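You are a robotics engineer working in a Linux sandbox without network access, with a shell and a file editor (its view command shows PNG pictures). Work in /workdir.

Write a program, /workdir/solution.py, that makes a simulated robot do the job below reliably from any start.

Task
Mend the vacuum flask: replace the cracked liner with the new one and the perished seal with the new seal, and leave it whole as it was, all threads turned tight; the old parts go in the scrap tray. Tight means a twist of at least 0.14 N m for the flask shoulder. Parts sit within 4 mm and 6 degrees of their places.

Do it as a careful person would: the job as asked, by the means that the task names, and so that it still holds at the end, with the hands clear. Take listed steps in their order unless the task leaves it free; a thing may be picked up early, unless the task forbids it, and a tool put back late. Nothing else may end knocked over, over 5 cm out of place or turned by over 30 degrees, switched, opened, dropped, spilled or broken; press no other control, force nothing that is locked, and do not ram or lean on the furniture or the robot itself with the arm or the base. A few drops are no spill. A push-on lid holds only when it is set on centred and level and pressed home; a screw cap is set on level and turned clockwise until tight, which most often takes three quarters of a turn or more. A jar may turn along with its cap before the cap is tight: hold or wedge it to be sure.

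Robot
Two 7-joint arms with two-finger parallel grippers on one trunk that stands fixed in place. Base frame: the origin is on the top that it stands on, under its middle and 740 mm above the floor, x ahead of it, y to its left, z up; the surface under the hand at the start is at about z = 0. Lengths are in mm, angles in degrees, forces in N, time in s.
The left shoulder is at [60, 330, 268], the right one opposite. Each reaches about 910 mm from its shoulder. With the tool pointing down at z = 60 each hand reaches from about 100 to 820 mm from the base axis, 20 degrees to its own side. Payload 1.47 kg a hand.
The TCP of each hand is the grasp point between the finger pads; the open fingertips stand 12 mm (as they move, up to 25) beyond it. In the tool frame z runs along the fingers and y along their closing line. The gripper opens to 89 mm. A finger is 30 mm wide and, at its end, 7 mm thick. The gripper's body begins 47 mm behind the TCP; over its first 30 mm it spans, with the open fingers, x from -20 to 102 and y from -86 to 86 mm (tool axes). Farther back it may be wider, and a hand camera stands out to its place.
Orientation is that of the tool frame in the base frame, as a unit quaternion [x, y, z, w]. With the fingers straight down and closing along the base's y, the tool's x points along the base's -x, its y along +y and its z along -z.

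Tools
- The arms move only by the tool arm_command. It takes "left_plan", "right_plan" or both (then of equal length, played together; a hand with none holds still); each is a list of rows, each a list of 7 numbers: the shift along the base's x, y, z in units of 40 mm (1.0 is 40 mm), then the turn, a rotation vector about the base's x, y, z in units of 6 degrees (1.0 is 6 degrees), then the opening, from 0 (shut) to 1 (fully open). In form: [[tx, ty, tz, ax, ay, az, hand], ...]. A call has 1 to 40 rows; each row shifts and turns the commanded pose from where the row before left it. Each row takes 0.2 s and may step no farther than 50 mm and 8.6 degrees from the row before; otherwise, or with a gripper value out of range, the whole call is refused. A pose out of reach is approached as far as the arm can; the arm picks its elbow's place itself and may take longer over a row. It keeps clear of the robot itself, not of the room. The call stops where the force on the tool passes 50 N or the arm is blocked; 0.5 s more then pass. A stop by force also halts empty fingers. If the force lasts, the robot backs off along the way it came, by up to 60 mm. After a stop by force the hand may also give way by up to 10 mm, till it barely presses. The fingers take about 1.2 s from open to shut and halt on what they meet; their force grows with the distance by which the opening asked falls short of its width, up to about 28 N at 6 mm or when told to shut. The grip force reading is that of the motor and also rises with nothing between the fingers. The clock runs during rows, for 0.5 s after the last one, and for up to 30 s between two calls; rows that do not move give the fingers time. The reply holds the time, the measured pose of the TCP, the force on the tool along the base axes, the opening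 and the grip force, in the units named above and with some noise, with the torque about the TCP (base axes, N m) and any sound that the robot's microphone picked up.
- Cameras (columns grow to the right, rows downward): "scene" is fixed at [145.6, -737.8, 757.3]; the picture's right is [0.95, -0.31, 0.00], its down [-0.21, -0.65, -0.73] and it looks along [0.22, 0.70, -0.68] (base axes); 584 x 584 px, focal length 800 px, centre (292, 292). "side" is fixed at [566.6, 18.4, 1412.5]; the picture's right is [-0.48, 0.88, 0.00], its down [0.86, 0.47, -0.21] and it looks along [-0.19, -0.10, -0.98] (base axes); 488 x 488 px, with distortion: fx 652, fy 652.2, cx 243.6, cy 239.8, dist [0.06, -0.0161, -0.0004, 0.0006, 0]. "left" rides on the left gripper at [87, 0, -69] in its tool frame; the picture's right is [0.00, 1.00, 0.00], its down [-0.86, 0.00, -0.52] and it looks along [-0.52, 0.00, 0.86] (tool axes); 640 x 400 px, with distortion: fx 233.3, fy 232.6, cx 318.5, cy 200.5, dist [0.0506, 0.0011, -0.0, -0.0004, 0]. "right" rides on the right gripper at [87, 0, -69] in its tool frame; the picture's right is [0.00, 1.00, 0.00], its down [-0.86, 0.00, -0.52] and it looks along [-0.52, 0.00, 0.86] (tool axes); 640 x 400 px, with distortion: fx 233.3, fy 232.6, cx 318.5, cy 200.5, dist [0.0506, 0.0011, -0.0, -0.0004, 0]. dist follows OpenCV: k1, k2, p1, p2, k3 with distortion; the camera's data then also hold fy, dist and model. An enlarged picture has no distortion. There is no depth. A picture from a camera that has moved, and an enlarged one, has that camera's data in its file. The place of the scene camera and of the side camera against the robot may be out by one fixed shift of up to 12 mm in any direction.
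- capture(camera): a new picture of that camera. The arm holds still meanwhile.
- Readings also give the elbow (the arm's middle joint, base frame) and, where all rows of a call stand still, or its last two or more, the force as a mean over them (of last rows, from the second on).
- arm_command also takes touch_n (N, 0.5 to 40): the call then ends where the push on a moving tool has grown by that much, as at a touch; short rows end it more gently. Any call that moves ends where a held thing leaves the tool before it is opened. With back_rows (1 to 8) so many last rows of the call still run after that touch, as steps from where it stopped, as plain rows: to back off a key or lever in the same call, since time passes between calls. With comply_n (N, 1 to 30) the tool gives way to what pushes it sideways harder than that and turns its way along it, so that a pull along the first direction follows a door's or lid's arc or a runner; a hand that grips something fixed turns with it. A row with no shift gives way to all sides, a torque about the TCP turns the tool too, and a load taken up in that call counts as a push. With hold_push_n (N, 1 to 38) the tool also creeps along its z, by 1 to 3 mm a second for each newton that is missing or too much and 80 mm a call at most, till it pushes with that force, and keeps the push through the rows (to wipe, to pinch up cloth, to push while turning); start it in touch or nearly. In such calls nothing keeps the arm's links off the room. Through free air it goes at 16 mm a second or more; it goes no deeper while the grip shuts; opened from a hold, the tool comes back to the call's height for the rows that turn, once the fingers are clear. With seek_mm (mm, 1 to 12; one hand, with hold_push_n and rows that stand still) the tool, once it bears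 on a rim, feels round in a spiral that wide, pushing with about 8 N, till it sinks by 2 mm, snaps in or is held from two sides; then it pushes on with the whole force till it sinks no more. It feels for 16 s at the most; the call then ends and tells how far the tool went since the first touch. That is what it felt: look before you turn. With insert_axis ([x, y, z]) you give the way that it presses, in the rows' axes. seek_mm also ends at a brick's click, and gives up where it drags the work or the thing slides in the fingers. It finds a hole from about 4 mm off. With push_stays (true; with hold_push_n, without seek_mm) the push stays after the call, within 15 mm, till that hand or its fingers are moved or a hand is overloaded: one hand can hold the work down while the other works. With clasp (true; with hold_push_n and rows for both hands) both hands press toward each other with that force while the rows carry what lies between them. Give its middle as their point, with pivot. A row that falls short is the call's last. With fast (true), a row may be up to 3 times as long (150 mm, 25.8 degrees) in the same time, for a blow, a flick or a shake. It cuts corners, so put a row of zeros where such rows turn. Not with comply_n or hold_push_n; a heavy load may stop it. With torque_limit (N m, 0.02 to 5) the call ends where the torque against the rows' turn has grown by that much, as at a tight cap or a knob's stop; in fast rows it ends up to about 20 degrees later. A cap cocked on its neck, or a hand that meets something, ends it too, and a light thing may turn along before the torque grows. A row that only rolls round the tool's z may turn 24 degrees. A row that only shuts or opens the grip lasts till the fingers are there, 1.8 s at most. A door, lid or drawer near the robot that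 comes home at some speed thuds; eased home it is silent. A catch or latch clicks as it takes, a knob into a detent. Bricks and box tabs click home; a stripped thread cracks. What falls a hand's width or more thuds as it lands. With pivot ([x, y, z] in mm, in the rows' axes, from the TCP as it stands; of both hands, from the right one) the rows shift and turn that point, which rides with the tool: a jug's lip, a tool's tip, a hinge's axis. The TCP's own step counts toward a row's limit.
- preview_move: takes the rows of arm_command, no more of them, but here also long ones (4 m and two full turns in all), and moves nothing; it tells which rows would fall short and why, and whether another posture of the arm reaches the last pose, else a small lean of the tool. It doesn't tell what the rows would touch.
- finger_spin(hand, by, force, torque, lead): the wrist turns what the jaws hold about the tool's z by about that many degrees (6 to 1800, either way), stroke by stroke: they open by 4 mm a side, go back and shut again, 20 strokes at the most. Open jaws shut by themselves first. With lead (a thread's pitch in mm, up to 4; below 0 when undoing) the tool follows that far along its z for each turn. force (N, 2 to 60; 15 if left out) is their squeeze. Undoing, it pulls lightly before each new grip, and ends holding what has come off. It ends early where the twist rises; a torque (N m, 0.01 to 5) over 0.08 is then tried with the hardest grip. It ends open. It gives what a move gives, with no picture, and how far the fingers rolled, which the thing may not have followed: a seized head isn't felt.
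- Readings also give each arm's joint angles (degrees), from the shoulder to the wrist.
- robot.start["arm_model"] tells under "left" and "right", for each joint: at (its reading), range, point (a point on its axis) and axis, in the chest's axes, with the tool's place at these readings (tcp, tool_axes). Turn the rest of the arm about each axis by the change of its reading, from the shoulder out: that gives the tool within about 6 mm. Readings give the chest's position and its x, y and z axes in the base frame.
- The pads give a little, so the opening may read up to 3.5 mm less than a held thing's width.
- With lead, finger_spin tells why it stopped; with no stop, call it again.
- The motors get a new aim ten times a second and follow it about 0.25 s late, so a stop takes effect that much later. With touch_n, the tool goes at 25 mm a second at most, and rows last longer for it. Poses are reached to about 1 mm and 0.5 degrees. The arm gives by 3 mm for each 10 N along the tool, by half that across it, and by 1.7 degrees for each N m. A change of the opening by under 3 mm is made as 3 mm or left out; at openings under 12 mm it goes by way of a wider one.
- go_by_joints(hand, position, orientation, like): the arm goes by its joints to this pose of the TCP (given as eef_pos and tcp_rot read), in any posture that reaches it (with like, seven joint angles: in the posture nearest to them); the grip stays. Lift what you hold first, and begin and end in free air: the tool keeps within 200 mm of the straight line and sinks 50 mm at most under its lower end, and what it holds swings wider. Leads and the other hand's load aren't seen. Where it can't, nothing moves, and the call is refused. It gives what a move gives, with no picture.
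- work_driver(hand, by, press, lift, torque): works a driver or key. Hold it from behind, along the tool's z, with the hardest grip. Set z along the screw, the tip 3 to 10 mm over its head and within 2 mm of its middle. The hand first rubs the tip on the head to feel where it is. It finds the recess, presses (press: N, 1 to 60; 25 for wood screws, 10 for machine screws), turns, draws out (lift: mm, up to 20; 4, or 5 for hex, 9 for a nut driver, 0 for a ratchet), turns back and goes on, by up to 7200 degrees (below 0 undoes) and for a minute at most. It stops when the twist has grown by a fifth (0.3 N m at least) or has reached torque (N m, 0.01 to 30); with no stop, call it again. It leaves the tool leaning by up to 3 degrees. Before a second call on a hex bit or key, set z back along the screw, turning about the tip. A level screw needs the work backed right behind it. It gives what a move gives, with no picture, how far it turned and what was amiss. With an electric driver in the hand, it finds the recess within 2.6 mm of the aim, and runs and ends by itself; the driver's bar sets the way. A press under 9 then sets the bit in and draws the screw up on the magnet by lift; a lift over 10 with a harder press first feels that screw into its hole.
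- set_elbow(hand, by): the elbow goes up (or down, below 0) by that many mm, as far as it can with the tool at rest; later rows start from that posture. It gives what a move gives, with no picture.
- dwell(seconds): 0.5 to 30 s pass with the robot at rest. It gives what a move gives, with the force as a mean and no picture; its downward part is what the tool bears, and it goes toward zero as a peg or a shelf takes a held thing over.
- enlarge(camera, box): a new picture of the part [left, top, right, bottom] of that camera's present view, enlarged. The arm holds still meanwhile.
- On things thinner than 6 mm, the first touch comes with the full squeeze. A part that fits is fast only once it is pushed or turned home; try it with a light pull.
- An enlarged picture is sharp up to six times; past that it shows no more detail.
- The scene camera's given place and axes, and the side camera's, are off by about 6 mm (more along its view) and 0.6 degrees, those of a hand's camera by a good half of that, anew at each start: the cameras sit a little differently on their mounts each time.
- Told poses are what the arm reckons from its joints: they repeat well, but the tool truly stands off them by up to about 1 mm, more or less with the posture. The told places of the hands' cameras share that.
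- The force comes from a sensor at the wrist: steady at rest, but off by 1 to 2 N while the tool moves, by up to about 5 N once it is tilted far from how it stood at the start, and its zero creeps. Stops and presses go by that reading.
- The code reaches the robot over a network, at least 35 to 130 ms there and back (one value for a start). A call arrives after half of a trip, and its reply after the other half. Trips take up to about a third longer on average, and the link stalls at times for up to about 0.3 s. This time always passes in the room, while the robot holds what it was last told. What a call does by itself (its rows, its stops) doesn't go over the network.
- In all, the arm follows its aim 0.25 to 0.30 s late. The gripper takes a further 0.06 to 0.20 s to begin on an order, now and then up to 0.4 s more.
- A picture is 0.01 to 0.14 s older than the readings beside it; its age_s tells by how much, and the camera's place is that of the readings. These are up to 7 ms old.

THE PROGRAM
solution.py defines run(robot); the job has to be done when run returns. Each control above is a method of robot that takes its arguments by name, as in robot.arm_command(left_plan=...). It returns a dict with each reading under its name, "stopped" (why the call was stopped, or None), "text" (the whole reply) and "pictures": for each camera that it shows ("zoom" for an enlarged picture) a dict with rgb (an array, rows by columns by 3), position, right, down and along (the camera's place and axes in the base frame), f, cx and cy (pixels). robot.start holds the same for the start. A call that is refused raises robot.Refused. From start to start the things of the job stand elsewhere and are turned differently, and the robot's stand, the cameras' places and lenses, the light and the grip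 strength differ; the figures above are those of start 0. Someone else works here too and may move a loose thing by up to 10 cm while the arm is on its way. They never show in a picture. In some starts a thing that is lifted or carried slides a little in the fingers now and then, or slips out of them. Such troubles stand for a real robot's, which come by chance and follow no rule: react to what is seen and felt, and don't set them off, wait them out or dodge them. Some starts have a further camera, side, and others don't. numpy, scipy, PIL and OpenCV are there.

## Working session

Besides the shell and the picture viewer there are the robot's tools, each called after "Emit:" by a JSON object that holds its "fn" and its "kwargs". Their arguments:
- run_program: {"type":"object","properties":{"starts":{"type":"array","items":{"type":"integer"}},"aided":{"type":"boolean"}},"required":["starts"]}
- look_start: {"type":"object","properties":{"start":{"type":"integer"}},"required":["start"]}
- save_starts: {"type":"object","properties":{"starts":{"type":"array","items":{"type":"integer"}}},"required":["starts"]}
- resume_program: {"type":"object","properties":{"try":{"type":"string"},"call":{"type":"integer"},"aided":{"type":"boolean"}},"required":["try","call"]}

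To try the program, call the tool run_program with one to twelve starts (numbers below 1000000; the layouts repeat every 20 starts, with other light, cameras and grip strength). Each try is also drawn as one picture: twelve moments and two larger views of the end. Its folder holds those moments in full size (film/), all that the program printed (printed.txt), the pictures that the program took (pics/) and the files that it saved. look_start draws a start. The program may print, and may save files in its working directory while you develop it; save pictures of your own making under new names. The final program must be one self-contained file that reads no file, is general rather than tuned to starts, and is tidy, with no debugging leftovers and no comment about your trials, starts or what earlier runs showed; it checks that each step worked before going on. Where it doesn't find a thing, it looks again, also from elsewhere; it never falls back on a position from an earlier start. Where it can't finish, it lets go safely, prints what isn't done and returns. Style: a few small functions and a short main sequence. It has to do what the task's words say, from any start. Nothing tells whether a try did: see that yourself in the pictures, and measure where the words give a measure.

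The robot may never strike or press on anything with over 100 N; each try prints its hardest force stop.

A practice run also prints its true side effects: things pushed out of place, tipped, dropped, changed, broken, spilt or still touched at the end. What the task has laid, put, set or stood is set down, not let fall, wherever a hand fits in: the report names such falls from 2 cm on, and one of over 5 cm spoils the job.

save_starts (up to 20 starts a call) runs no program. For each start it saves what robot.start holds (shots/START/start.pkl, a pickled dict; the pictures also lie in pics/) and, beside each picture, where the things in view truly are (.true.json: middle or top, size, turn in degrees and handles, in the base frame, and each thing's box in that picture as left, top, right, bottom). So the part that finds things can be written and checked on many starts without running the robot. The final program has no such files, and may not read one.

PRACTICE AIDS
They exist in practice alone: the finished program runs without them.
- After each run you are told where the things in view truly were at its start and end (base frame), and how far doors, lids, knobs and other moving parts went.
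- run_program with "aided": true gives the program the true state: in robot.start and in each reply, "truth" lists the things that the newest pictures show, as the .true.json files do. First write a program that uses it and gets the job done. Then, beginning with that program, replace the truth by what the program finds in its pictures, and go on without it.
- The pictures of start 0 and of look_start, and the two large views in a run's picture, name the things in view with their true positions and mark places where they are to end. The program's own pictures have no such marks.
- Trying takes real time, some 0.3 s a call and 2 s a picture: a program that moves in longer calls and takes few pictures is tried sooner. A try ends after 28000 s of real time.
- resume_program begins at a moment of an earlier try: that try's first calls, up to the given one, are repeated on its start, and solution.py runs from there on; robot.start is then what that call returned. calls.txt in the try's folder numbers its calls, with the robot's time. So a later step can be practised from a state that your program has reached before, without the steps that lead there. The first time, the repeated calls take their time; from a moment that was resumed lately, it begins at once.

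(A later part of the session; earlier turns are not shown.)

```bash
cd /workdir; wc -l dev/p*.py; cat dev/f.sh dev/b.sh dev/x.sh
```

```text
   112 dev/p0_head.py
   104 dev/p0_v2.py
   106 dev/p0_v5.py
   172 dev/p1_arm.py
   172 dev/p1_v5.py
   227 dev/p2_see.py
   194 dev/p2_v2.py
   204 dev/p2_v5.py
   537 dev/p3_052.py
   564 dev/p3_058.py
   719 dev/p3_job.py
   521 dev/p3_old.py
   591 dev/p3_v2.py
   657 dev/p3_v3.py
   684 dev/p3_v5.py
  5564 total
#!/bin/bash
# tidy build: no dbg, no development prints
cd /workdir; { cat dev/p0_head.py dev/p2_see.py; printf '\n\n'; cat dev/p1_arm.py dev/p3_job.py; } | grep -v "^ *print('" > solution.py
python3 -m pyflakes solution.py 2>/dev/null; python3 -c "import ast;ast.parse(open('/workdir/solution.py').read())"; grep -n "print" solution.py; wc -l solution.py
#!/bin/bash
cd /workdir; cat dev/p0_head.py dev/p2_see.py dev/p1_arm.py dev/p3_job.py dev/dbg.py > solution.py
#!/bin/bash
cd /workdir; cat dev/p0_head.py dev/p2_see.py dev/p1_arm.py dev/p3_job.py dev/elib.py $1 dev/dbg.py > solution.py
```

```bash
cd /workdir; cat dev/p0_head.py dev/p2_see.py dev/p1_arm.py
```

```text
"""Mend the vacuum flask: new liner, new seal, old parts into the scrap tray.

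Every part is round and stands upright. Wide pictures from a hand's camera find it, and two looks
straight down on it measure its axis. Lengths are in mm, angles in degrees, forces in N, twists in N m.
"""
from collections import namedtuple
from contextlib import suppress
from dataclasses import dataclass, replace

import cv2
import numpy as np
from scipy import ndimage
from scipy.optimize import brute, least_squares
from scipy.signal import fftconvolve
from scipy.spatial.transform import Rotation

OPEN = 88.8             # the gripper's full opening
TIP = 24.5              # how far nearly shut fingers reach beyond the TCP
MAX_ROLL = 130.0        # how far the hand may turn from facing away from its shoulder
CLEAR_Z = 300.0         # empty fingers pass over everything on the table at this height
HOME_Z = 430.0          # the arms change their posture and take wide pictures at this height
HAND_OUTLINE = np.array([(102, 20), (102, -20), (70, 0), (0, 86), (0, -86), (25, 60), (25, -60),
                         (-25, 60), (-25, -60), (-55, 0)])
FINGER_CORNERS = np.array([(12, 1), (12, -1), (-12, 1), (-12, -1)])
TRAY = (115.0, 75.0)    # half its length and half its width
LIP = 195.0             # height of the lip of a liner that stands in the flask
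PITCH = 3.0             # of the shoulder's thread
THREAD = 730.0          # the turn from where it takes to where it is tight
TIGHT = 0.24            # the twist to which the shoulder is screwed
COCKED = 0.7            # a seal whose hole is seen so far off its middle is tilted by about 9 degrees
STEEP = 1.7             # and at this, it has slipped off the lip on one side
SPRING = 0.35           # how far ahead a squeezed seal ends up as it springs round
TRIES = 12              # for each step
WOOD = np.array([152.0, 114.5, 78.0])   # the table's colour in a balanced picture
CELL = 5.0
GRID = np.stack(np.meshgrid(np.arange(-100, 800, CELL), np.arange(-750, 650, CELL)), axis=-1)

Sighting = namedtuple("Sighting", "xy sway cant upturned")
Stance = namedtuple("Stance", "gap xy roll")


class Setback(Exception):
    """Something did not go as it should; the step has to begin again."""


class Lost(Setback):
    """A part is not to be seen standing anywhere."""


def wrap(angle):
    return (angle + 180.0) % 360.0 - 180.0


def unit(angle):
    angle = np.radians(angle)
    return np.stack([np.cos(angle), np.sin(angle)], axis=-1)


def angle_of(vector):
    return np.degrees(np.arctan2(vector[..., 1], vector[..., 0]))


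def frame(heading):
    """The directions ahead and to the left, as rows."""
    return unit([heading, heading + 90.0])


def distance(a, b):
    return np.linalg.norm(np.subtract(a, b), axis=-1)


def fingers_down(heading, lean=0.0):
    """Tool orientation with the fingers down; the camera sticks out, and the wrist leans, toward heading."""
    return Rotation.from_euler("xyz", [180.0, lean, heading], degrees=True)


@dataclass(eq=False)
class Part:
    """A round, upright part: its shape, its look from above, how it is gripped and where it stands now."""
    name: str
    height: float
    radius: float
    rings: tuple            # radii of the round edges of its top
    tint: tuple             # a colour, and the radii between which it shows
    seat: float             # height of its underside in the flask
    width: float = 0.0      # where the fingers take it
    squeezed: float = 0.0   # that width in a shut grip
    hang: float = 0.0       # of its underside below the TCP
    soft: bool = False      # a rubber ring
    clings: bool = False    # so light that it may stay on a pad as the fingers open
    faintest: float = 0.2   # the least likeness at which it counts as seen standing
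    xy: np.ndarray = None
    foot: float = 0.0       # height of its underside now
    cant: tuple = (0, 0)    # how far a ring's hole is seen off its middle, toward its low side
    upturned: bool = False
    slipped: bool = False   # out of the fingers, since it was last put down

    @property
    def top(self):
        return self.foot + self.height

    @property
    def seated(self):
        return self.foot == self.seat

    @property
    def cocked(self):
        return np.hypot(*self.cant) > COCKED

    @property
    def steep(self):
        return np.hypot(*self.cant) > STEEP


def patch(xy, half, cell):
    """A square grid of points round xy."""
    steps = np.arange(-round(half / cell), round(half / cell) + 1) * cell
    return np.stack(np.meshgrid(steps, steps), axis=-1) + xy


def at(field, xy):
    """The values of a field over GRID at these points."""
    cell = np.clip(np.rint((xy - GRID[0, 0]) / CELL).astype(int), 0, np.array(field.shape[::-1]) - 1)
    return field[cell[..., 1], cell[..., 0]]


def rectify(picture, xy, z):
    """The picture's colours at the points xy of the level plane z, and which of them it shows."""
    ray = np.dstack([xy, np.full(xy.shape[:2], z)]) - picture["position"]
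    depth = np.maximum(ray @ picture["along"], 1.0)
    u, v = ray @ picture["right"] / depth, ray @ picture["down"] / depth
    k1, k2 = picture.get("dist", (0.0, 0.0))[:2]
    square = np.minimum(u * u + v * v, 9.0)
    gain = 1 + k1 * square + k2 * square**2
    cols = (picture["cx"] + picture["f"] * u * gain).astype(np.float32)
    rows = (picture["cy"] + picture.get("fy", picture["f"]) * v * gain).astype(np.float32)
    rgb = picture["rgb"].astype(np.float32)
    shown = (cols > 1) & (cols < rgb.shape[1] - 2) & (rows > 1) & (rows < rgb.shape[0] - 2)
    return cv2.remap(rgb, cols, rows, cv2.INTER_LINEAR, borderMode=cv2.BORDER_REPLICATE), shown


def hues(rgb):
    """How much redder and how much bluer than green a colour is."""
    r, g, b = np.moveaxis(rgb, -1, 0)
    return (r - g) / (r + g + 20), (b - g) / (b + g + 20)


def tinted(rgb, colour):
    """Where a colour-balanced picture has this colour."""
    redder, bluer = hues(rgb)
    return {"green": (redder < -0.04) & (bluer < 0.03), "red": redder > 0.27, "blue": bluer > 0.08,
            "brown": (abs(redder - 0.18) < 0.09) & (bluer > -0.15) & (rgb[..., 1] < 85),
            "wood": (abs(redder - 0.12) < 0.055) & (abs(bluer + 0.15) < 0.075),
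            "grey": (abs(redder) < 0.07) & (abs(bluer) < 0.11) | (rgb.max(axis=-1) < 35)}[colour]


def wood_in(picture):
    """Samples of the table's colour: under any colour cast, wood is the warmest large area."""
    rgb, shown = rectify(picture, patch([350, 0], 400, 10.0), 0.0)
    colours = rgb[shown]
    warmth = np.subtract(*hues(colours))
    return colours[warmth > np.percentile(warmth, 90) - 0.1] if shown.any() else colours


def edges(rgb, shown):
    """Edge directions as complex numbers of twice the angle, of size 1 where an edge is clear."""
    smooth = cv2.GaussianBlur(np.log(rgb + 20), (0, 0), 0.8)
    slope = np.gradient(smooth, axis=1) + 1j * np.gradient(smooth, axis=0)
    return shown * (slope**2).sum(axis=-1) / ((abs(slope)**2).sum(axis=-1) + 0.004)


def likeness(picture, part, grid, uncoloured=0.0):
    """From 0 to 1: how much the picture looks as if the part stood at each point of the grid.
    Uncoloured is what its round edges count for where its colour doesn't show."""
    cell = grid[0, 1, 0] - grid[0, 0, 0]
    rgb, shown = rectify(picture, grid, part.top)
    offset = patch(0, max(*part.rings, part.tint[2]) + 2 * cell, cell) @ [1, 1j]
    rings = sum(np.exp(-((abs(offset) - radius) / cell) ** 2) for radius in part.rings)
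    roundness = fftconvolve(edges(rgb, shown), rings * np.exp(-2j * np.angle(offset)) / rings.sum(), "same")
    colour, inner, outer = part.tint
    band = (abs(offset) >= inner) & (abs(offset) <= outer)
    share = fftconvolve(tinted(rgb, colour) * shown, band / band.sum(), "same")
    return np.maximum(roundness.real, 0) * np.clip(2 * share, uncoloured, 1)


def peak(score, grid):
    best = np.unravel_index(np.argmax(score), score.shape)
    return grid[best], score[best]


def axis_of(picture, part, guess):
    """The point near the guess round which the rings of the part's top come out sharpest."""
    radii = np.arange(min(part.rings) - 2.5, max(part.rings) + 2.5, 0.15)
    spokes = radii[:, None] * unit(np.arange(0, 360, 4.0))[:, None]
    spokes = spokes[rectify(picture, guess + 1.08 * spokes, part.top)[1].all(axis=1)]

    def blur(shift):
        r, g, b = np.log(rectify(picture, guess + shift + spokes, part.top)[0] + 20).mean(axis=0).T
        slopes = ndimage.gaussian_filter1d([3 * (r - g), 3 * (b - g), g], 1.5, order=1, mode="nearest")
        return -np.sum(slopes**2)
    return guess + brute(blur, [(-2, 2)] * 2, Ns=9) if len(spokes) > 30 else guess


def outline(picture, seal, guess):
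    """The middle of a seal's outline, and how far its hole is off that: toward the low side, if it is cocked."""
    grid = patch(guess, 30, 0.25)
    redder, out = hues(cv2.GaussianBlur(rectify(picture, grid, seal.top)[0], (0, 0), 1.5))[0], distance(grid, guess)
    level = 0.75 * np.percentile(redder[abs(out - 18) < 2], 60)
    ring = ndimage.binary_opening((redder > level) & (out < 28), np.ones((7, 7)))
    whole = ndimage.binary_fill_holes(ring)
    if not (whole & ~ring).any():
        return guess, np.zeros(2)
    middle = grid[whole].mean(axis=0)
    return middle, grid[whole & ~ring].mean(axis=0) - middle


def shows_underside(picture, part, xy):
    """A seal or a cover that lies upside down shows a dark band inside its wall."""
    circles = xy + np.multiply.outer([part.radius - 5.5, part.radius - 2], unit(np.arange(0, 360, 4.0)))
    inside, wall = np.median(rectify(picture, circles, part.top)[0][..., 0], axis=1)
    print('   UNDERSIDE', part.name, round(inside / wall, 2))
    return inside < 0.85 * wall


def find_lying(pictures, cover, body, clutter, cell):
    """Middle and direction of the cover on its side: the nearest green patch of its size that is not the body."""
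    grid, green = patch(cover.xy, 90 * cell, cell), False
    for picture in pictures:
        rgb, shown = rectify(picture, grid, cover.radius)
        rays = np.linspace(grid, grid + 0.3 * (picture["position"][:2] - grid), 4)
        green = green | shown & tinted(rgb, "green") & (distance(rays, body.xy).min(axis=0) > 55)
    labels, count = ndimage.label(ndimage.binary_opening(green, np.ones((25 // cell, 25 // cell))))
    patches = [grid[labels == label] for label in range(1, count + 1)]
    patches = [points for points in patches if 2500 < len(points) * cell**2 < 10000 and at(clutter, points).mean() < 0.5]
    if not patches:
        raise Setback("the flask cover was not found")
    points = min(patches, key=lambda points: distance(points.mean(axis=0), cover.xy))
    print('   LYING', points.mean(axis=0), len(patches), len(points) * cell**2, np.sqrt(12 * np.linalg.eigh(np.cov(points.T))[0]))
    return points.mean(axis=0), angle_of(np.linalg.eigh(np.cov(points.T))[1][:, 1])


def lip_shift(first, second, liner):
    """How far the liner's lip has moved from one close picture to the other."""
    grid = patch(liner.xy, 30, 0.5)
    middle = peak(likeness(first, liner, grid, uncoloured=1.0), grid)[0]
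    spokes = middle + np.linspace(12, 16.5, 30)[:, None] * unit(np.arange(0, 360, 3.0))[:, None]

    def lip(picture, shift):
        grey = np.log(rectify(picture, spokes + shift, liner.top)[0].sum(axis=-1) + 60)
        return ndimage.gaussian_filter1d(grey, 1.5, order=1, mode="nearest").ravel()
    before = lip(first, 0)
    return brute(lambda shift: -np.corrcoef(before, lip(second, shift))[0, 1], [(-3, 3)] * 2, Ns=13)


def find_tray(pictures, near=None):
    """Middle and direction of the dark grey rectangle that stands out most from the table."""
    votes, views = np.zeros((2, *GRID.shape[:2]))
    for picture in pictures:
        rgb, shown = rectify(picture, GRID, 20.0)
        votes += shown & tinted(rgb, "grey") & (abs(rgb[..., 1] - 75) < 45)
        views += shown
    found, possible = [], distance(GRID, [350, 0]) < 450 if near is None else distance(GRID, near) < 150
    for angle in range(0, 180, 5):
        outside = np.max(abs(patch(0, 170, CELL) @ frame(angle).T) - TRAY, axis=-1)
        inside, round_it = outside < 0, (outside >= 0) & (outside < 25)
        shape = inside / inside.sum() - round_it / round_it.sum()
        found.append((*peak(fftconvolve(votes / np.maximum(views, 1), shape, "same") * possible, GRID), angle))
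    xy, score, angle = max(found, key=lambda tray: tray[1])
    if score < 0.45:
        raise Setback("the scrap tray was not found")
    return xy, angle


def bare_table(pictures):
    """The cells of GRID in which any of the pictures shows the table's wood."""
    plans = [rectify(picture, GRID, 0.0) for picture in pictures]
    woods = [ndimage.binary_opening(shown & tinted(rgb, "wood"), np.ones((3, 3))) for rgb, shown in plans]
    return np.any(woods, axis=0)


class Camera:
    """A hand's camera. It takes its colour balance from the table's wood, and it learns how far it is
    off its told place from seeing one point at two headings."""

    def __init__(self, robot, side, pos, rot):
        self.robot, self.side = robot, side
        told = robot.start["pictures"][side]
        self.wood = [WOOD]          # samples of the table as this camera sees it
        self.ahead, _, self.above = rot.inv().apply(told["position"] - pos) * [1, -1, -1]
        self.plumb_box = self.box(told, rot.apply([0, 0, 1]), 96, 60)
        self.finger_box = self.box(told, pos + rot.apply([0, 0, 6]) - told["position"], 56, 45)
        self.error = np.zeros(4)    # ahead and left at 200 mm under the camera, and their growth per 100 mm
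        self.terms, self.gaps = np.diag([0.03, 0.03, 1.0, 1.0]), np.zeros(4)

    @staticmethod
    def box(picture, ray, wide, high):
        """The part of the picture round a ray in its middle plane."""
        row = picture["cy"] + picture["f"] * (ray @ picture["down"]) / (ray @ picture["along"])
        return [int(picture["cx"] - wide), max(int(row - high), 0), int(picture["cx"] + wide), int(row + high)]

    @staticmethod
    def sway(picture, z):
        """The matrix that turns the camera's error into the shift of what it sees at height z."""
        turn = frame(angle_of(-picture["along"])).T
        return np.hstack([turn, turn * (picture["position"][2] - z - 200) / 100])

    def balanced(self, picture):
        return {**picture, "rgb": picture["rgb"] * WOOD / np.median(self.wood, axis=0)}

    def wide(self):
        picture = self.robot.capture(camera=self.side)["pictures"][self.side]
        self.wood = np.vstack([self.wood, wood_in(picture)])
        shift = self.sway(picture, picture["position"][2] - 200) @ self.error
        return self.balanced({**picture, "position": picture["position"] - np.r_[shift, 0]})

    def zoom(self, box):
        return self.balanced(self.robot.enlarge(camera=self.side, box=box)["pictures"]["zoom"])

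    def sight(self, part):
        """The part as seen straight under the camera; None if it isn't there."""
        picture = self.zoom(self.plumb_box)
        grid = patch(part.xy, max(part.rings) + 25, 0.6)
        xy, score = peak(likeness(picture, part, grid), grid)
        if score < part.faintest:
            return None
        middle, cant = outline(picture, part, xy) if part.soft and part.seated else (xy, np.zeros(2))
        xy = middle if np.hypot(*cant) > STEEP else axis_of(picture, part, xy)
        upturned = part.height < 80 and not part.seated and shows_underside(picture, part, xy)
        return Sighting(xy, self.sway(picture, part.top), cant, upturned)

    def place(self, sighting):
        return sighting.xy - sighting.sway @ self.error

    def learn(self, first, second):
        """Takes in two sightings of one thing; a pair that disagrees with the rest counts for little."""
        if distance(self.place(first), self.place(second)) < 25:
            self.terms = np.vstack([self.terms, first.sway - second.sway])
            self.gaps = np.r_[self.gaps, first.xy - second.xy]
            self.error = least_squares(lambda error: self.terms @ error - self.gaps, self.error, loss="soft_l1").x
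class Arm:
    """One arm with its fingers down. Roll is the hand's heading against its line from the shoulder."""

    def __init__(self, robot, side):
        self.robot, self.side = robot, side
        self.base = np.array(robot.start["arm_model"][side]["point"][0][:2])
        self.home = self.base + [280.0, -130.0 * np.sign(self.base[1])]
        self.opening, self.lean = OPEN, 0.0
        self.read(robot.start)
        self.resync()
        self.camera = Camera(robot, side, self.pos, self.rot)

    def read(self, reply):
        def get(name):
            return reply[f"{self.side}_{name}"]
        self.pos = np.array(get("eef_pos"), float)
        self.rot = Rotation.from_quat(get("tcp_rot"))
        self.push = reply.get(f"{self.side}_mean force", get("force"))[2]
        self.twist = get("moment")[2]
        self.width, self.squeeze, self.joints = get("width"), get("grip_force"), get("joint angles")

    def bearing(self, xy):
        return angle_of(xy[..., :2] - self.base)

    @property
    def heading(self):
        return self.bearing(self.aim) + self.roll

    def resync(self):
        """Takes the measured pose for the commanded one, as the robot does after a stop."""
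        heading = angle_of(self.rot.apply([1, 0, 0]))
        self.aim, self.roll = self.pos.copy(), wrap(heading - self.bearing(self.pos))
        self.righting = (fingers_down(heading, self.lean) * self.rot.inv()).as_rotvec(degrees=True)

    def reach(self, xy, z, spare=0.0):
        """How far within its reach the hand is there: not cramped, not stretched, not at the other arm."""
        nearest, farthest = (76.0 + np.sqrt(max(span**2 - (z - 21.0) ** 2, 75.0**2)) for span in (150.0, 630.0))
        out = distance(xy, self.base)
        return min(out - nearest, farthest - out, distance(xy, self.base * [1, -1]) - 200 - spare)

    def row(self, shift=(0, 0, 0), turn=(0, 0, 0)):
        return [*np.divide(shift, 40.0), *np.divide(turn, 6.0), min(self.opening / OPEN, 1.0)]

    def play(self, rows, **options):
        """Runs the rows; returns why they were stopped, or None."""
        for first in range(0, len(rows), 40):
            reply = self.robot.arm_command(**{f"{self.side}_plan": rows[first:first + 40]}, **options)
            self.read(reply)
            if reply["stopped"]:
                return reply["stopped"]
        return None

    def grip(self, opening):
        """Opens or shuts the fingers and waits till they are at rest."""
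        self.opening = opening
        for _ in range(4):
            before = self.width
            self.play([self.row()] * 3)
            if abs(self.width - before) < 1.0 or self.squeeze > 15 or abs(self.width - opening) < 1.0:
                return

    def go(self, xy=None, z=None, roll=None, step=40.0):
        """A straight move through free air; the heading stays unless a roll is given."""
        goal = np.r_[self.aim[:2] if xy is None else xy, self.aim[2] if z is None else z]
        swept = self.bearing(goal) - self.bearing(self.aim)
        roll = self.roll - swept if roll is None else roll
        shift, turn = goal - (self.aim + self.pos) / 2, roll + swept - self.roll
        count = int(max(np.linalg.norm(shift) / step, abs(turn) / (8.4 if shift.any() else 23.0))) + 1
        tilts = int(np.ceil(np.linalg.norm(self.righting) / 6))
        rows = [self.row(turn=self.righting / tilts) for _ in range(tilts)]
        stopped = self.play(rows + [self.row(shift / count, (0, 0, turn / count))] * count + [self.row()])
        if not stopped and distance(self.pos, goal) > 2.0:
            stopped = self.play([self.row()] * 4)
        self.aim, self.roll, self.righting = goal, roll, np.zeros(3)
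        if stopped or distance(self.pos, goal) > 5.0:
            self.resync()
            raise Setback(f"the {self.side} hand was held up on its way ({stopped})")

    def lean_by(self, lean):
        self.lean = lean
        self.resync()
        self.go()

    def centre(self, xy):
        """Makes small corrections till the joints' friction lets the hand come to rest right at xy."""
        for _ in range(10):
            off = xy - self.pos[:2]
            if np.linalg.norm(off) < 0.35:
                return
            self.play([self.row((*(0.7 * off), 0))] + [self.row()] * 2)
            self.aim[:2] += 0.7 * off

    def lower(self, z, touch=3.0, step=5.0):
        """Goes straight down to z; returns True if it touched something on the way."""
        count = int(abs(z - self.aim[2]) / step) + 1
        rows = [self.row((0, 0, (z - self.aim[2]) / count))] * count
        stopped = self.play(rows + [self.row()], touch_n=touch)
        self.aim[2] = self.pos[2] if stopped else z
        return bool(stopped)

    def lift(self, by, step=10.0):
        """Goes straight up, also past a stop for a slipping load, and rests for a steady force reading."""
        z = self.aim[2] + by
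        for _ in range(3):
            count = int(abs(z - self.aim[2]) / step) + 1
            if not self.play([self.row((0, 0, (z - self.aim[2]) / count))] * count + [self.row()] * 3):
                self.aim[2] = z
                return
            self.resync()

    def turn_pressing(self, by, push, step=20.0, **options):
        """Turns (counter-clockwise from above) while pressing down; returns why it stopped."""
        count = int(abs(by) / step) + 1
        rows = [self.row()] * (push // 3) + [self.row(turn=(0, 0, by / count))] * count
        stopped = self.play(rows, hold_push_n=push, **options)
        self.roll += by
        if stopped:
            self.resync()
        return stopped

    def feel_in(self):
        """Feels round, pressing lightly, till what the hand holds gets past an edge."""
        self.play([self.row()] * 3, hold_push_n=8, seek_mm=3)
        self.resync()

    def ease(self):
        """Stops pressing down."""
        self.play([self.row()] * 8, hold_push_n=1)
        self.aim[2] = self.pos[2]

    def shoulder_turn(self, xy):
        """How far inward the arm points at xy, and the share of that for its first joint.
        The left arm stands by a wall, so its elbow is kept from swinging out; the more so, the more it is bent."""
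        if self.side == "right":
            return self.bearing(xy), self.bearing(xy)
        bent = max(380.0 - distance(xy[:2], self.base), 0.0)
        return -self.bearing(xy), min(-self.bearing(xy), 10.0) - bent / 7

    def swing(self, position, roll, lean, share=1.0):
        """Goes by the joints to a pose in free air, and by that share toward the posture with the elbow up."""
        inward, first = self.shoulder_turn(position)
        orientation = fingers_down(self.bearing(position) + roll, lean).as_quat()
        elbow_up = np.array([first, -20, inward - first, 110, 0, 90, roll * np.sign(self.base[1])])
        like = self.joints + share * (elbow_up - self.joints)
        self.read(self.robot.go_by_joints(
            hand=self.side, position=position.tolist(), orientation=orientation.tolist(), like=like.tolist()))
        self.aim, self.roll, self.righting = position.copy(), roll, np.zeros(3)

    def square_up(self):
        """Straight moves let the elbow stray sideways, where it could meet something.
        It comes back in stages, as a big swing would make the hand dip."""
        strayed = abs(self.joints[0] - self.shoulder_turn(self.aim)[1])
        if strayed > (35 if self.side == "right" else 20):
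            with suppress(self.robot.Refused):
                for stages in range(int(strayed / 20) + 1, 0, -1):
                    self.swing(self.aim, self.roll, self.lean, 1 / stages)

    def cross(self, goal, roll, step):
        """Goes across to a pose in free air. The left elbow strays toward the wall on a long way
        and as the hand turns clockwise, so that arm goes in stages."""
        strain = max(distance(goal, self.aim) / 200, (self.heading - self.bearing(goal) - roll) / 25)
        for stages in range(int(strain) + 1 if self.side == "left" else 1, 0, -1):
            stop = self.aim + (goal - self.aim) / stages
            self.go(stop[:2], stop[2], self.roll + (roll - self.roll) / stages, step)
            self.square_up()

    def swing_home(self):
        self.swing(np.r_[self.home, HOME_Z], 0.0, 0.0)

    def park(self):
        """Stands the arm up over its own foot, out of the other arm's way."""
        self.swing(np.r_[self.base + [360.0, 0.0], 740.0], 0.0, -40.0)
```

```bash
cd /workdir; sed -n 1,370p dev/p3_job.py
```

```text
class Bench:
    """What stands where, and how the working arm finds, takes and puts down a part."""

    def __init__(self, robot, parts):
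        self.right, self.left = Arm(robot, "right"), Arm(robot, "left")
        self.arm, self.parts, self.held = self.right, parts, None
        self.tray, self.tray_angle = None, 0.0
        self.doubted = np.zeros(2)      # the last place that a part seemed to have left
        self.bumps = []                 # places and headings at which the hand met something on its way down
        self.bad_spots = []             # where putting a part aside has failed
        self.handing_over = False       # whether the next part put aside is meant for the other arm
        self.clutter = np.zeros(GRID.shape[:2], bool)

    def standing(self):
        return [part for part in self.parts if part.xy is not None and part is not self.held]

    def stack(self, part):
        """The part and those that stand on or under it."""
        return [part] if part.xy is None else [other for other in self.standing() if distance(other.xy, part.xy) < 15]

    def move(self, part, xy):
        for other in self.stack(part):
            other.xy = xy

    def outside_tray(self, xy):
        """How far these points lie beyond the tray's rim; below 0 inside it."""
        return np.max(abs((xy - self.tray) @ frame(self.tray_angle).T) - TRAY, axis=-1)

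    # Room for the hand

    def taken(self, z, margin=0.0, but=()):
        """The cells of GRID where the robot, a part or the tray stands higher than z."""
        discs = [((0, 0), 45), (self.arm.base, 75), (self.arm.base * [1, -1], 115)]
        discs += [(part.xy, part.radius) for part in self.standing() if part.top > z and part not in but]
        taken = np.any([distance(GRID, xy) < radius + margin for xy, radius in discs], axis=0)
        outside = self.outside_tray(GRID)
        return taken | (outside < margin) & (z < 35) & ((outside > -8) | (z <= 0))

    def room(self, z, but=()):
        """For each cell of GRID, the distance to the nearest thing that stands higher than z; below 0 inside it."""
        taken = self.taken(z, but=but) | self.clutter & (z < 260)
        return (ndimage.distance_transform_edt(~taken) - ndimage.distance_transform_edt(taken)) * CELL

    def bumps_at(self, xy):
        return [heading for place, heading in self.bumps if distance(place, xy) < 15]

    def stances(self, xy, z, offset=(0, 0)):
        """For each heading in reach with the hand's point at offset over xy: the gap to the nearest thing,
        the place of the TCP and the roll."""
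        arm, found = self.arm, {}
        slant = np.sin(np.radians(arm.lean))
        body, between = HAND_OUTLINE + [80 * slant, 0], [part for part in self.standing() if distance(part.xy, xy) < 15]
        levels = ((self.room(z + 40), body), (self.room(z + 40 - 100 * slant), body[:2]),
                  (self.room(z - 15, but=between), FINGER_CORNERS * [1, arm.opening / 2 + 10] - [TIP * slant, 0]))
        for heading in range(0, 360, 10):
            tcp = xy - offset @ frame(heading)
            wrist = tcp + 245 * slant * unit(heading)
            in_reach = min(arm.reach(wrist, z), arm.reach(wrist, CLEAR_Z), distance(tcp, arm.base) - 112) > 0
            if in_reach and abs(wrap(heading - arm.bearing(wrist))) <= MAX_ROLL - 10:
                gap = min(at(room, tcp + corners @ frame(heading)).min() for room, corners in levels)
                for bumped in self.bumps_at(xy):
                    gap = min(gap, 0) - 30 if abs(wrap(heading - bumped)) < 25 else gap
                found[heading] = Stance(gap, tcp, wrap(heading - arm.bearing(tcp)))
        if not found:
            self.handing_over = self.held is not None
            raise Setback(f"the {arm.side} arm does not reach {np.round(xy)}")
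        return found

    def stance(self, xy, z, offset=(0, 0), toward=None, line=None):
        """A stance with room for the hand. As far as it can, it heads along a line and toward an angle."""
        def worth(heading, stance):
            turn = abs(stance.roll if toward is None else wrap(heading - toward))
            askew = 0 if line is None else abs(wrap(2 * (heading - line))) / 2 + 150 * (turn > 120)
            return np.interp(stance.gap, [-100, 10, 30, 50], [-3300, 0, 80, 100]) - 0.1 * turn - 3 * askew
        return max(self.stances(xy, z, offset).items(), key=lambda item: worth(*item))[1]

    def free_rolls(self, xy):
        """The ends of the widest range through which the hand can roll over xy."""
        rolls = np.arange(-MAX_ROLL, MAX_ROLL + 1, 5)
        gaps = at(self.room(CLEAR_Z), xy + 100 * unit(self.arm.bearing(xy) + rolls))
        runs, _ = ndimage.label(gaps > 40)
        return rolls[runs == np.argmax(np.bincount(runs)[1:]) + 1][[0, -1]]

    def parking_spot(self, near):
        """A bare spot in easy reach, not far from near, with room all round for the hand."""
        outward = GRID - self.arm.base
        far, other = distance(GRID, self.arm.base) + 1e-6, distance(GRID, self.arm.base * [1, -1])
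        wrist = at(self.room(170), GRID - 110 * outward / far[..., None])
        score = np.minimum(self.room(0), 115) + np.minimum(wrist, 60) - 0.1 * distance(GRID, near)
        score -= 0.3 * np.maximum(abs(far - 430), 100) + 60 * (other > 580) * self.handing_over
        score -= sum(100 * (distance(GRID, spot) < 80) for spot in self.bad_spots)
        score[(abs(far - 420) > 140) | (other < 300) | (GRID[..., 0] < 100)] = -np.inf
        return peak(score, GRID)[0]

    def leaning_spot(self):
        """A place and a roll at which the hand has room to lie nearly flat, with its wrist to one side."""
        arm, low, high, found = self.arm, self.room(0), self.room(40), []
        bearing, out = arm.bearing(GRID), distance(GRID, arm.base)
        awkward = 3 * np.maximum(abs(out - 425), 95) + 10 * np.maximum(abs(bearing), 65)
        awkward += sum(100 * (distance(GRID, place) < 80) for place, _ in self.bumps)
        needs = ((low, 0, 85), (high, 110, 50), (high, -50, 90), (high, -120, 65), (high, -210, 55))
        for roll in (-90, -70, -50, 50, 70, 90):
            gaps = [at(room, GRID + ahead * unit(bearing + roll)) - need for room, ahead, need in needs]
            found.append((*peak(np.minimum(np.min(gaps, axis=0), 50) - awkward, GRID), roll))
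        xy, _, roll = max(found, key=lambda spot: spot[1])
        print('   LEANING', xy, _ + 935, roll)
        return xy, roll

    # Moving

    def use_arm_for(self, *places):
        """Makes an arm that reaches these places (the first above all) the working one; the right if both do."""
        arm = max((self.right, self.left), key=lambda arm: (
            arm.reach(places[0], 330) > 0, min(0, *(arm.reach(xy, 340, spare=15) for xy in places))))
        self.travel(self.arm.home, HOME_Z, 0)
        if arm is not self.arm:
            self.arm.park()
            self.arm = arm
        arm.swing_home()
        if len(arm.camera.wood) < 1000:
            arm.camera.wide()

    def clear_height(self, xy):
        """The height at which fingers and load pass over all that stands between here and xy."""
        if self.held is None:
            return CLEAR_Z
        way = np.linspace(self.arm.aim[:2], xy, 30)
        tops = [part.top for part in self.standing()
                if distance(way, part.xy).min() < part.radius + self.held.radius + 25]
        return max(CLEAR_Z, max(tops, default=0) + self.held.hang + 30)

    def travel(self, xy, z, roll):
        """Straight up, across and straight down."""
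        arm, high = self.arm, self.clear_height(xy)
        if arm.aim[2] < high:
            arm.go(z=high, step=25)
        arm.cross(np.r_[xy, max(z, high)], roll, step=20 if self.held else 40)
        if z < high:
            arm.go(z=z, step=30)

    # Finding

    def look_round(self, xy):
        """Two wide pictures of a place, from high up on opposite sides."""
        arm, pictures = self.arm, []
        bearing, out = arm.bearing(xy), np.clip(distance(xy, arm.base), 280, 500)
        for roll in (90, -90) if arm.roll > 0 else (-90, 90):
            _, tcp, roll = self.stance(arm.base + out * unit(bearing), HOME_Z, (-60, 0), bearing + roll)
            self.travel(tcp, HOME_Z, roll)
            pictures.append(arm.camera.wide())
        return pictures

    def search(self, part, pictures, feet=None):
        """Finds the part roughly, trying it on the table, in the flask and at the height where it last stood."""
        grid, found = patch([350, -50] if part.xy is None else part.xy, 480, 2.0), []
        for foot in feet or {0, part.seat, part.foot}:
            others = [other for other in self.standing() if other not in self.stack(part) and not other.seated]
            likely = np.all([distance(grid, other.xy) > 35 for other in others], axis=0)
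            if part.xy is not None:
                likely = likely / (1 + (distance(grid, part.xy) / 200) ** 4)
            scores = [likeness(picture, replace(part, foot=foot), grid) for picture in pictures]
            score = np.sum(np.square(ndimage.maximum_filter(scores, (1, 5, 5))), axis=0)
            found.append((*peak(ndimage.uniform_filter(score, 3) * likely, grid), foot))
        xy, score, foot = max(found, key=lambda place: place[1])
        if score < part.faintest:
            raise Lost(f"the {part.name} was not found")
        if foot == part.foot:
            self.move(part, xy)
        part.xy, part.foot = xy, foot

    def sight(self, part, toward):
        """Looks straight down on the place where the part should be."""
        arm, camera = self.arm, self.arm.camera
        over = arm.base + max(distance(part.xy, arm.base), 190) * unit(arm.bearing(part.xy))
        z = max(self.clear_height(over), part.top + max(170, 7 * max(part.rings)) - camera.above)
        _, tcp, roll = self.stance(over, z, [camera.ahead, 0] - camera.error[:2], toward)
        self.travel(tcp, z, roll)
        return camera.sight(part)

    def locate(self, part):
        """Measures the part's axis till two looks from different headings agree; searches if it has gone."""
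        arm, last = self.arm, None
        for look in range(7):
            toward = arm.heading + 180 if last else arm.bearing(part.xy) + 80 * np.sign(arm.roll + 1)
            sighting = self.sight(part, toward)
            if sighting is None:
                self.search(part, self.look_round(part.xy))
            elif last is None:
                self.move(part, arm.camera.place(sighting))
            else:
                arm.camera.learn(last, sighting)
                first, second = arm.camera.place(last), arm.camera.place(sighting)
                settled = distance(first, second) < 1 + look / 2 and distance(second, part.xy) < 4
                self.move(part, (first + second) / 2 if settled else second)
                part.cant, part.upturned = (last.cant + sighting.cant) / 2, last.upturned and sighting.upturned
                if settled:
                    return
            last = sighting
        raise Lost(f"the {part.name} could not be measured")

    def locate_tray(self, pictures=None):
        self.tray, angle = find_tray(pictures or self.look_round(self.tray), None if pictures else self.tray)
        self.tray_angle += wrap(2 * (angle - self.tray_angle)) / 2

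    def confirm(self, part):
        """Looks whether the part stands where it was put."""
        sighting = self.sight(part, self.arm.heading)
        if sighting is None or distance(self.arm.camera.place(sighting), part.xy) > 12:
            raise Setback(f"the {part.name} is not where it was put")

    def shows_elsewhere(self, part):
        """Whether a last wide picture shows the part in another place than where it was measured."""
        grid = patch(part.xy, 130, 1.0)
        score = likeness(self.arm.camera.wide(), part, grid, uncoloured=0.5)
        print('   THERE', part.name, round(score[distance(grid, part.xy) < 25].max() / score.max(), 2), round(score.max(), 2))
        return score.max() > max(0.25, score[distance(grid, part.xy) < 25].max() / 0.6)

    # Handling

    def straddle(self, part, z, shift=0.0, toward=None, line=None):
        """Brings the open fingers down to z on both sides of the located part, if it is still there."""
        arm = self.arm
        arm.opening = part.width + 22
        corner = unit(arm.lean) @ [14, -TIP] if arm.lean else 0     # leaning fingers grip with their lowest corner
        gap, xy, roll = self.stance(part.xy + shift, z, (corner, 0), toward, line)
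        print('   GAP', part.name, round(gap), arm.lean, round(at(self.room(part.hang - 15, but=[part]), part.xy)), round(distance(part.xy, self.arm.base)))
        self.travel(xy, max(part.top + 30, 80 if gap > 25 else 200), roll)
        if not part.seated and distance(part.xy, self.doubted) > 5 and self.shows_elsewhere(part):
            self.doubted = part.xy
            raise Setback(f"the {part.name} has been moved")
        if arm.lower(z):
            print('   BUMP', part.name, round(arm.pos[2] - z, 1))
            if part.slipped and part.seated and not part.soft and arm.pos[2] < z + 25:
                return arm.lift(3)      # it has fallen onto the flask and rests too high
            self.bumps.append((part.xy, arm.heading))
            raise Setback(f"the fingers met something at the {part.name}")
        if part.soft and not part.seated and arm.pos[2] < z - 0.7:  # the fingertips would shut into the table
            arm.lift(z - arm.pos[2])

    def gauge(self, part, z, line=None):
        """Closes the fingers on the part to learn where its axis lies between them.
        A seal slides to the middle and stays there; a liner tilts to it and is seen to fall back."""
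        arm, camera = self.arm, self.arm.camera
        self.straddle(part, z, line=line)
        arm.grip(part.width - 2)
        axis, clamped = arm.pos[:2], None if part.soft else camera.zoom(camera.finger_box)
        arm.grip(part.width + 22)
        if clamped:
            axis = axis - lip_shift(camera.zoom(camera.finger_box), clamped, part)
        across = unit(arm.heading + 90)
        print('   GAUGE', part.name, round(arm.heading), round((axis - part.xy) @ across, 2), np.round(axis - arm.pos[:2], 2).tolist())
        self.move(part, part.xy + across * ((axis - part.xy) @ across))

    def holds(self, part):
        return abs(self.arm.width - part.squeezed) < 6 and self.arm.squeeze > 8

    def check_hold(self):
        if not self.holds(self.held):
            raise Setback(f"the {self.held.name} is not in the hand")

    def grasp(self, part):
        self.arm.grip(0)
        self.held = part
        self.check_hold()
        self.arm.lift(15, step=5)
        self.check_hold()

    def lean_for(self, part):
        """A lean that keeps the wrist away from what stands by a low part, the arm's own foot included."""
        return np.interp(distance(part.xy, self.arm.base), [112, 190], [33, 24])

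    def pick(self, part, lean=0, deeper=0, **heading):
        if lean:
            self.travel(self.arm.home, CLEAR_Z, 0)
            self.arm.lean_by(lean)
        self.straddle(part, part.foot + part.hang - deeper + (3 if lean else 0), **heading)
        self.grasp(part)

    def make_room(self, part):
        """Moves parked parts away from one to which the hand could not get down."""
        for other in self.standing():
            if other.width and other.foot == 0 and not other.soft and 15 < distance(other.xy, part.xy) < 140:
                self.bumps.clear()
                self.take(other)
                self.set_aside()

    def get_at(self, part):
        """Locates a part, and brings a low one out of a tight place; if need be, with the hand leaning away."""
        arm = self.arm
        if self.bumps_at(part.xy):
            self.make_room(part)
        self.locate(part)
        arm.opening = part.width + 22
        cramped = part.top < 80 and (distance(part.xy, arm.base) < 230 or self.stance(part.xy, part.hang).gap < 5)
        if cramped or part.top < 80 and at(self.room(part.hang - 15, but=[part]), part.xy) < 55:
            self.pick(part, cramped * self.lean_for(part))
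            self.free_hand()
            self.locate(part)

    def take(self, part):
        self.get_at(part)
        self.pick(part)

    def set_down(self, xy, foot, rim, roll=None):
        """Lowers the held part at xy, slowly from the height rim on, till it rests with its underside at foot."""
        arm, part = self.arm, self.held
        z = foot + part.hang
        self.travel(xy, rim + part.hang + 25, self.stance(xy, z, toward=arm.heading).roll if roll is None else roll)
        self.check_hold()
        touched = arm.lower(z + 8, 2.5)
        if touched and arm.pos[2] > z + 30 and not part.soft:
            arm.feel_in()
            touched = arm.lower(z + 8, 2.5)
        if not (touched or arm.lower(z - 8, 1.5 if part.soft else 2.5, step=2)) or arm.pos[2] > z + 30:
            raise Setback(f"the {part.name} did not go into its place")
        self.check_hold()

    def let_go(self, foot):
        arm, part = self.arm, self.held
        part.xy, part.foot, part.slipped, self.held = arm.aim[:2].copy(), foot, False, None
        arm.grip(part.width + 16)
        if part.clings:
            arm.lower(arm.aim[2] - 12)  # wipes it off against what it stands on
        arm.go(z=max(part.top + 45, arm.aim[2]), step=20)

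    def set_aside(self):
        spot = self.parking_spot(self.parts[0].xy)
        try:
            self.set_down(spot, 0, 0)
        except Setback:
            self.bad_spots.append(spot)
            raise
        self.let_go(0)
        self.handing_over = False

    def straighten(self):
        """Takes a leaning hand up clear of everything and points its fingers down again."""
        arm = self.arm
        arm.go(z=max(arm.aim[2], CLEAR_Z), step=25)
        if abs(arm.lean) < 40:
            self.travel(arm.home, CLEAR_Z, 0)
        arm.lean_by(0)

    def free_hand(self):
        """Puts down what the hand still holds and takes it clear of everything."""
        arm = self.arm
        arm.play([arm.row()])
        if abs(arm.lean) > 40:
            self.straighten()
        if self.held and self.holds(self.held):
            self.set_aside()
        elif self.held:
            self.held.slipped = True
            if distance(arm.pos[:2], self.held.xy) > 25:
                self.held.xy, self.held.foot = arm.pos[:2].copy(), 0
        self.held = None
        arm.grip(min(max(arm.opening, arm.width + 16), OPEN))
        arm.go(z=max(arm.aim[2], CLEAR_Z), step=25)
        if arm.lean:
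            self.straighten()

    def tip(self, by):
        """Puts the held part down with the hand leaning back by so much from how it took it.
        Returns the heading, to which what was the part's bottom then points."""
        arm, lean, (xy, roll) = self.arm, self.arm.lean - by, self.leaning_spot()
        self.straighten()
        self.travel(xy, 150, roll)
        arm.lean_by(lean)
```

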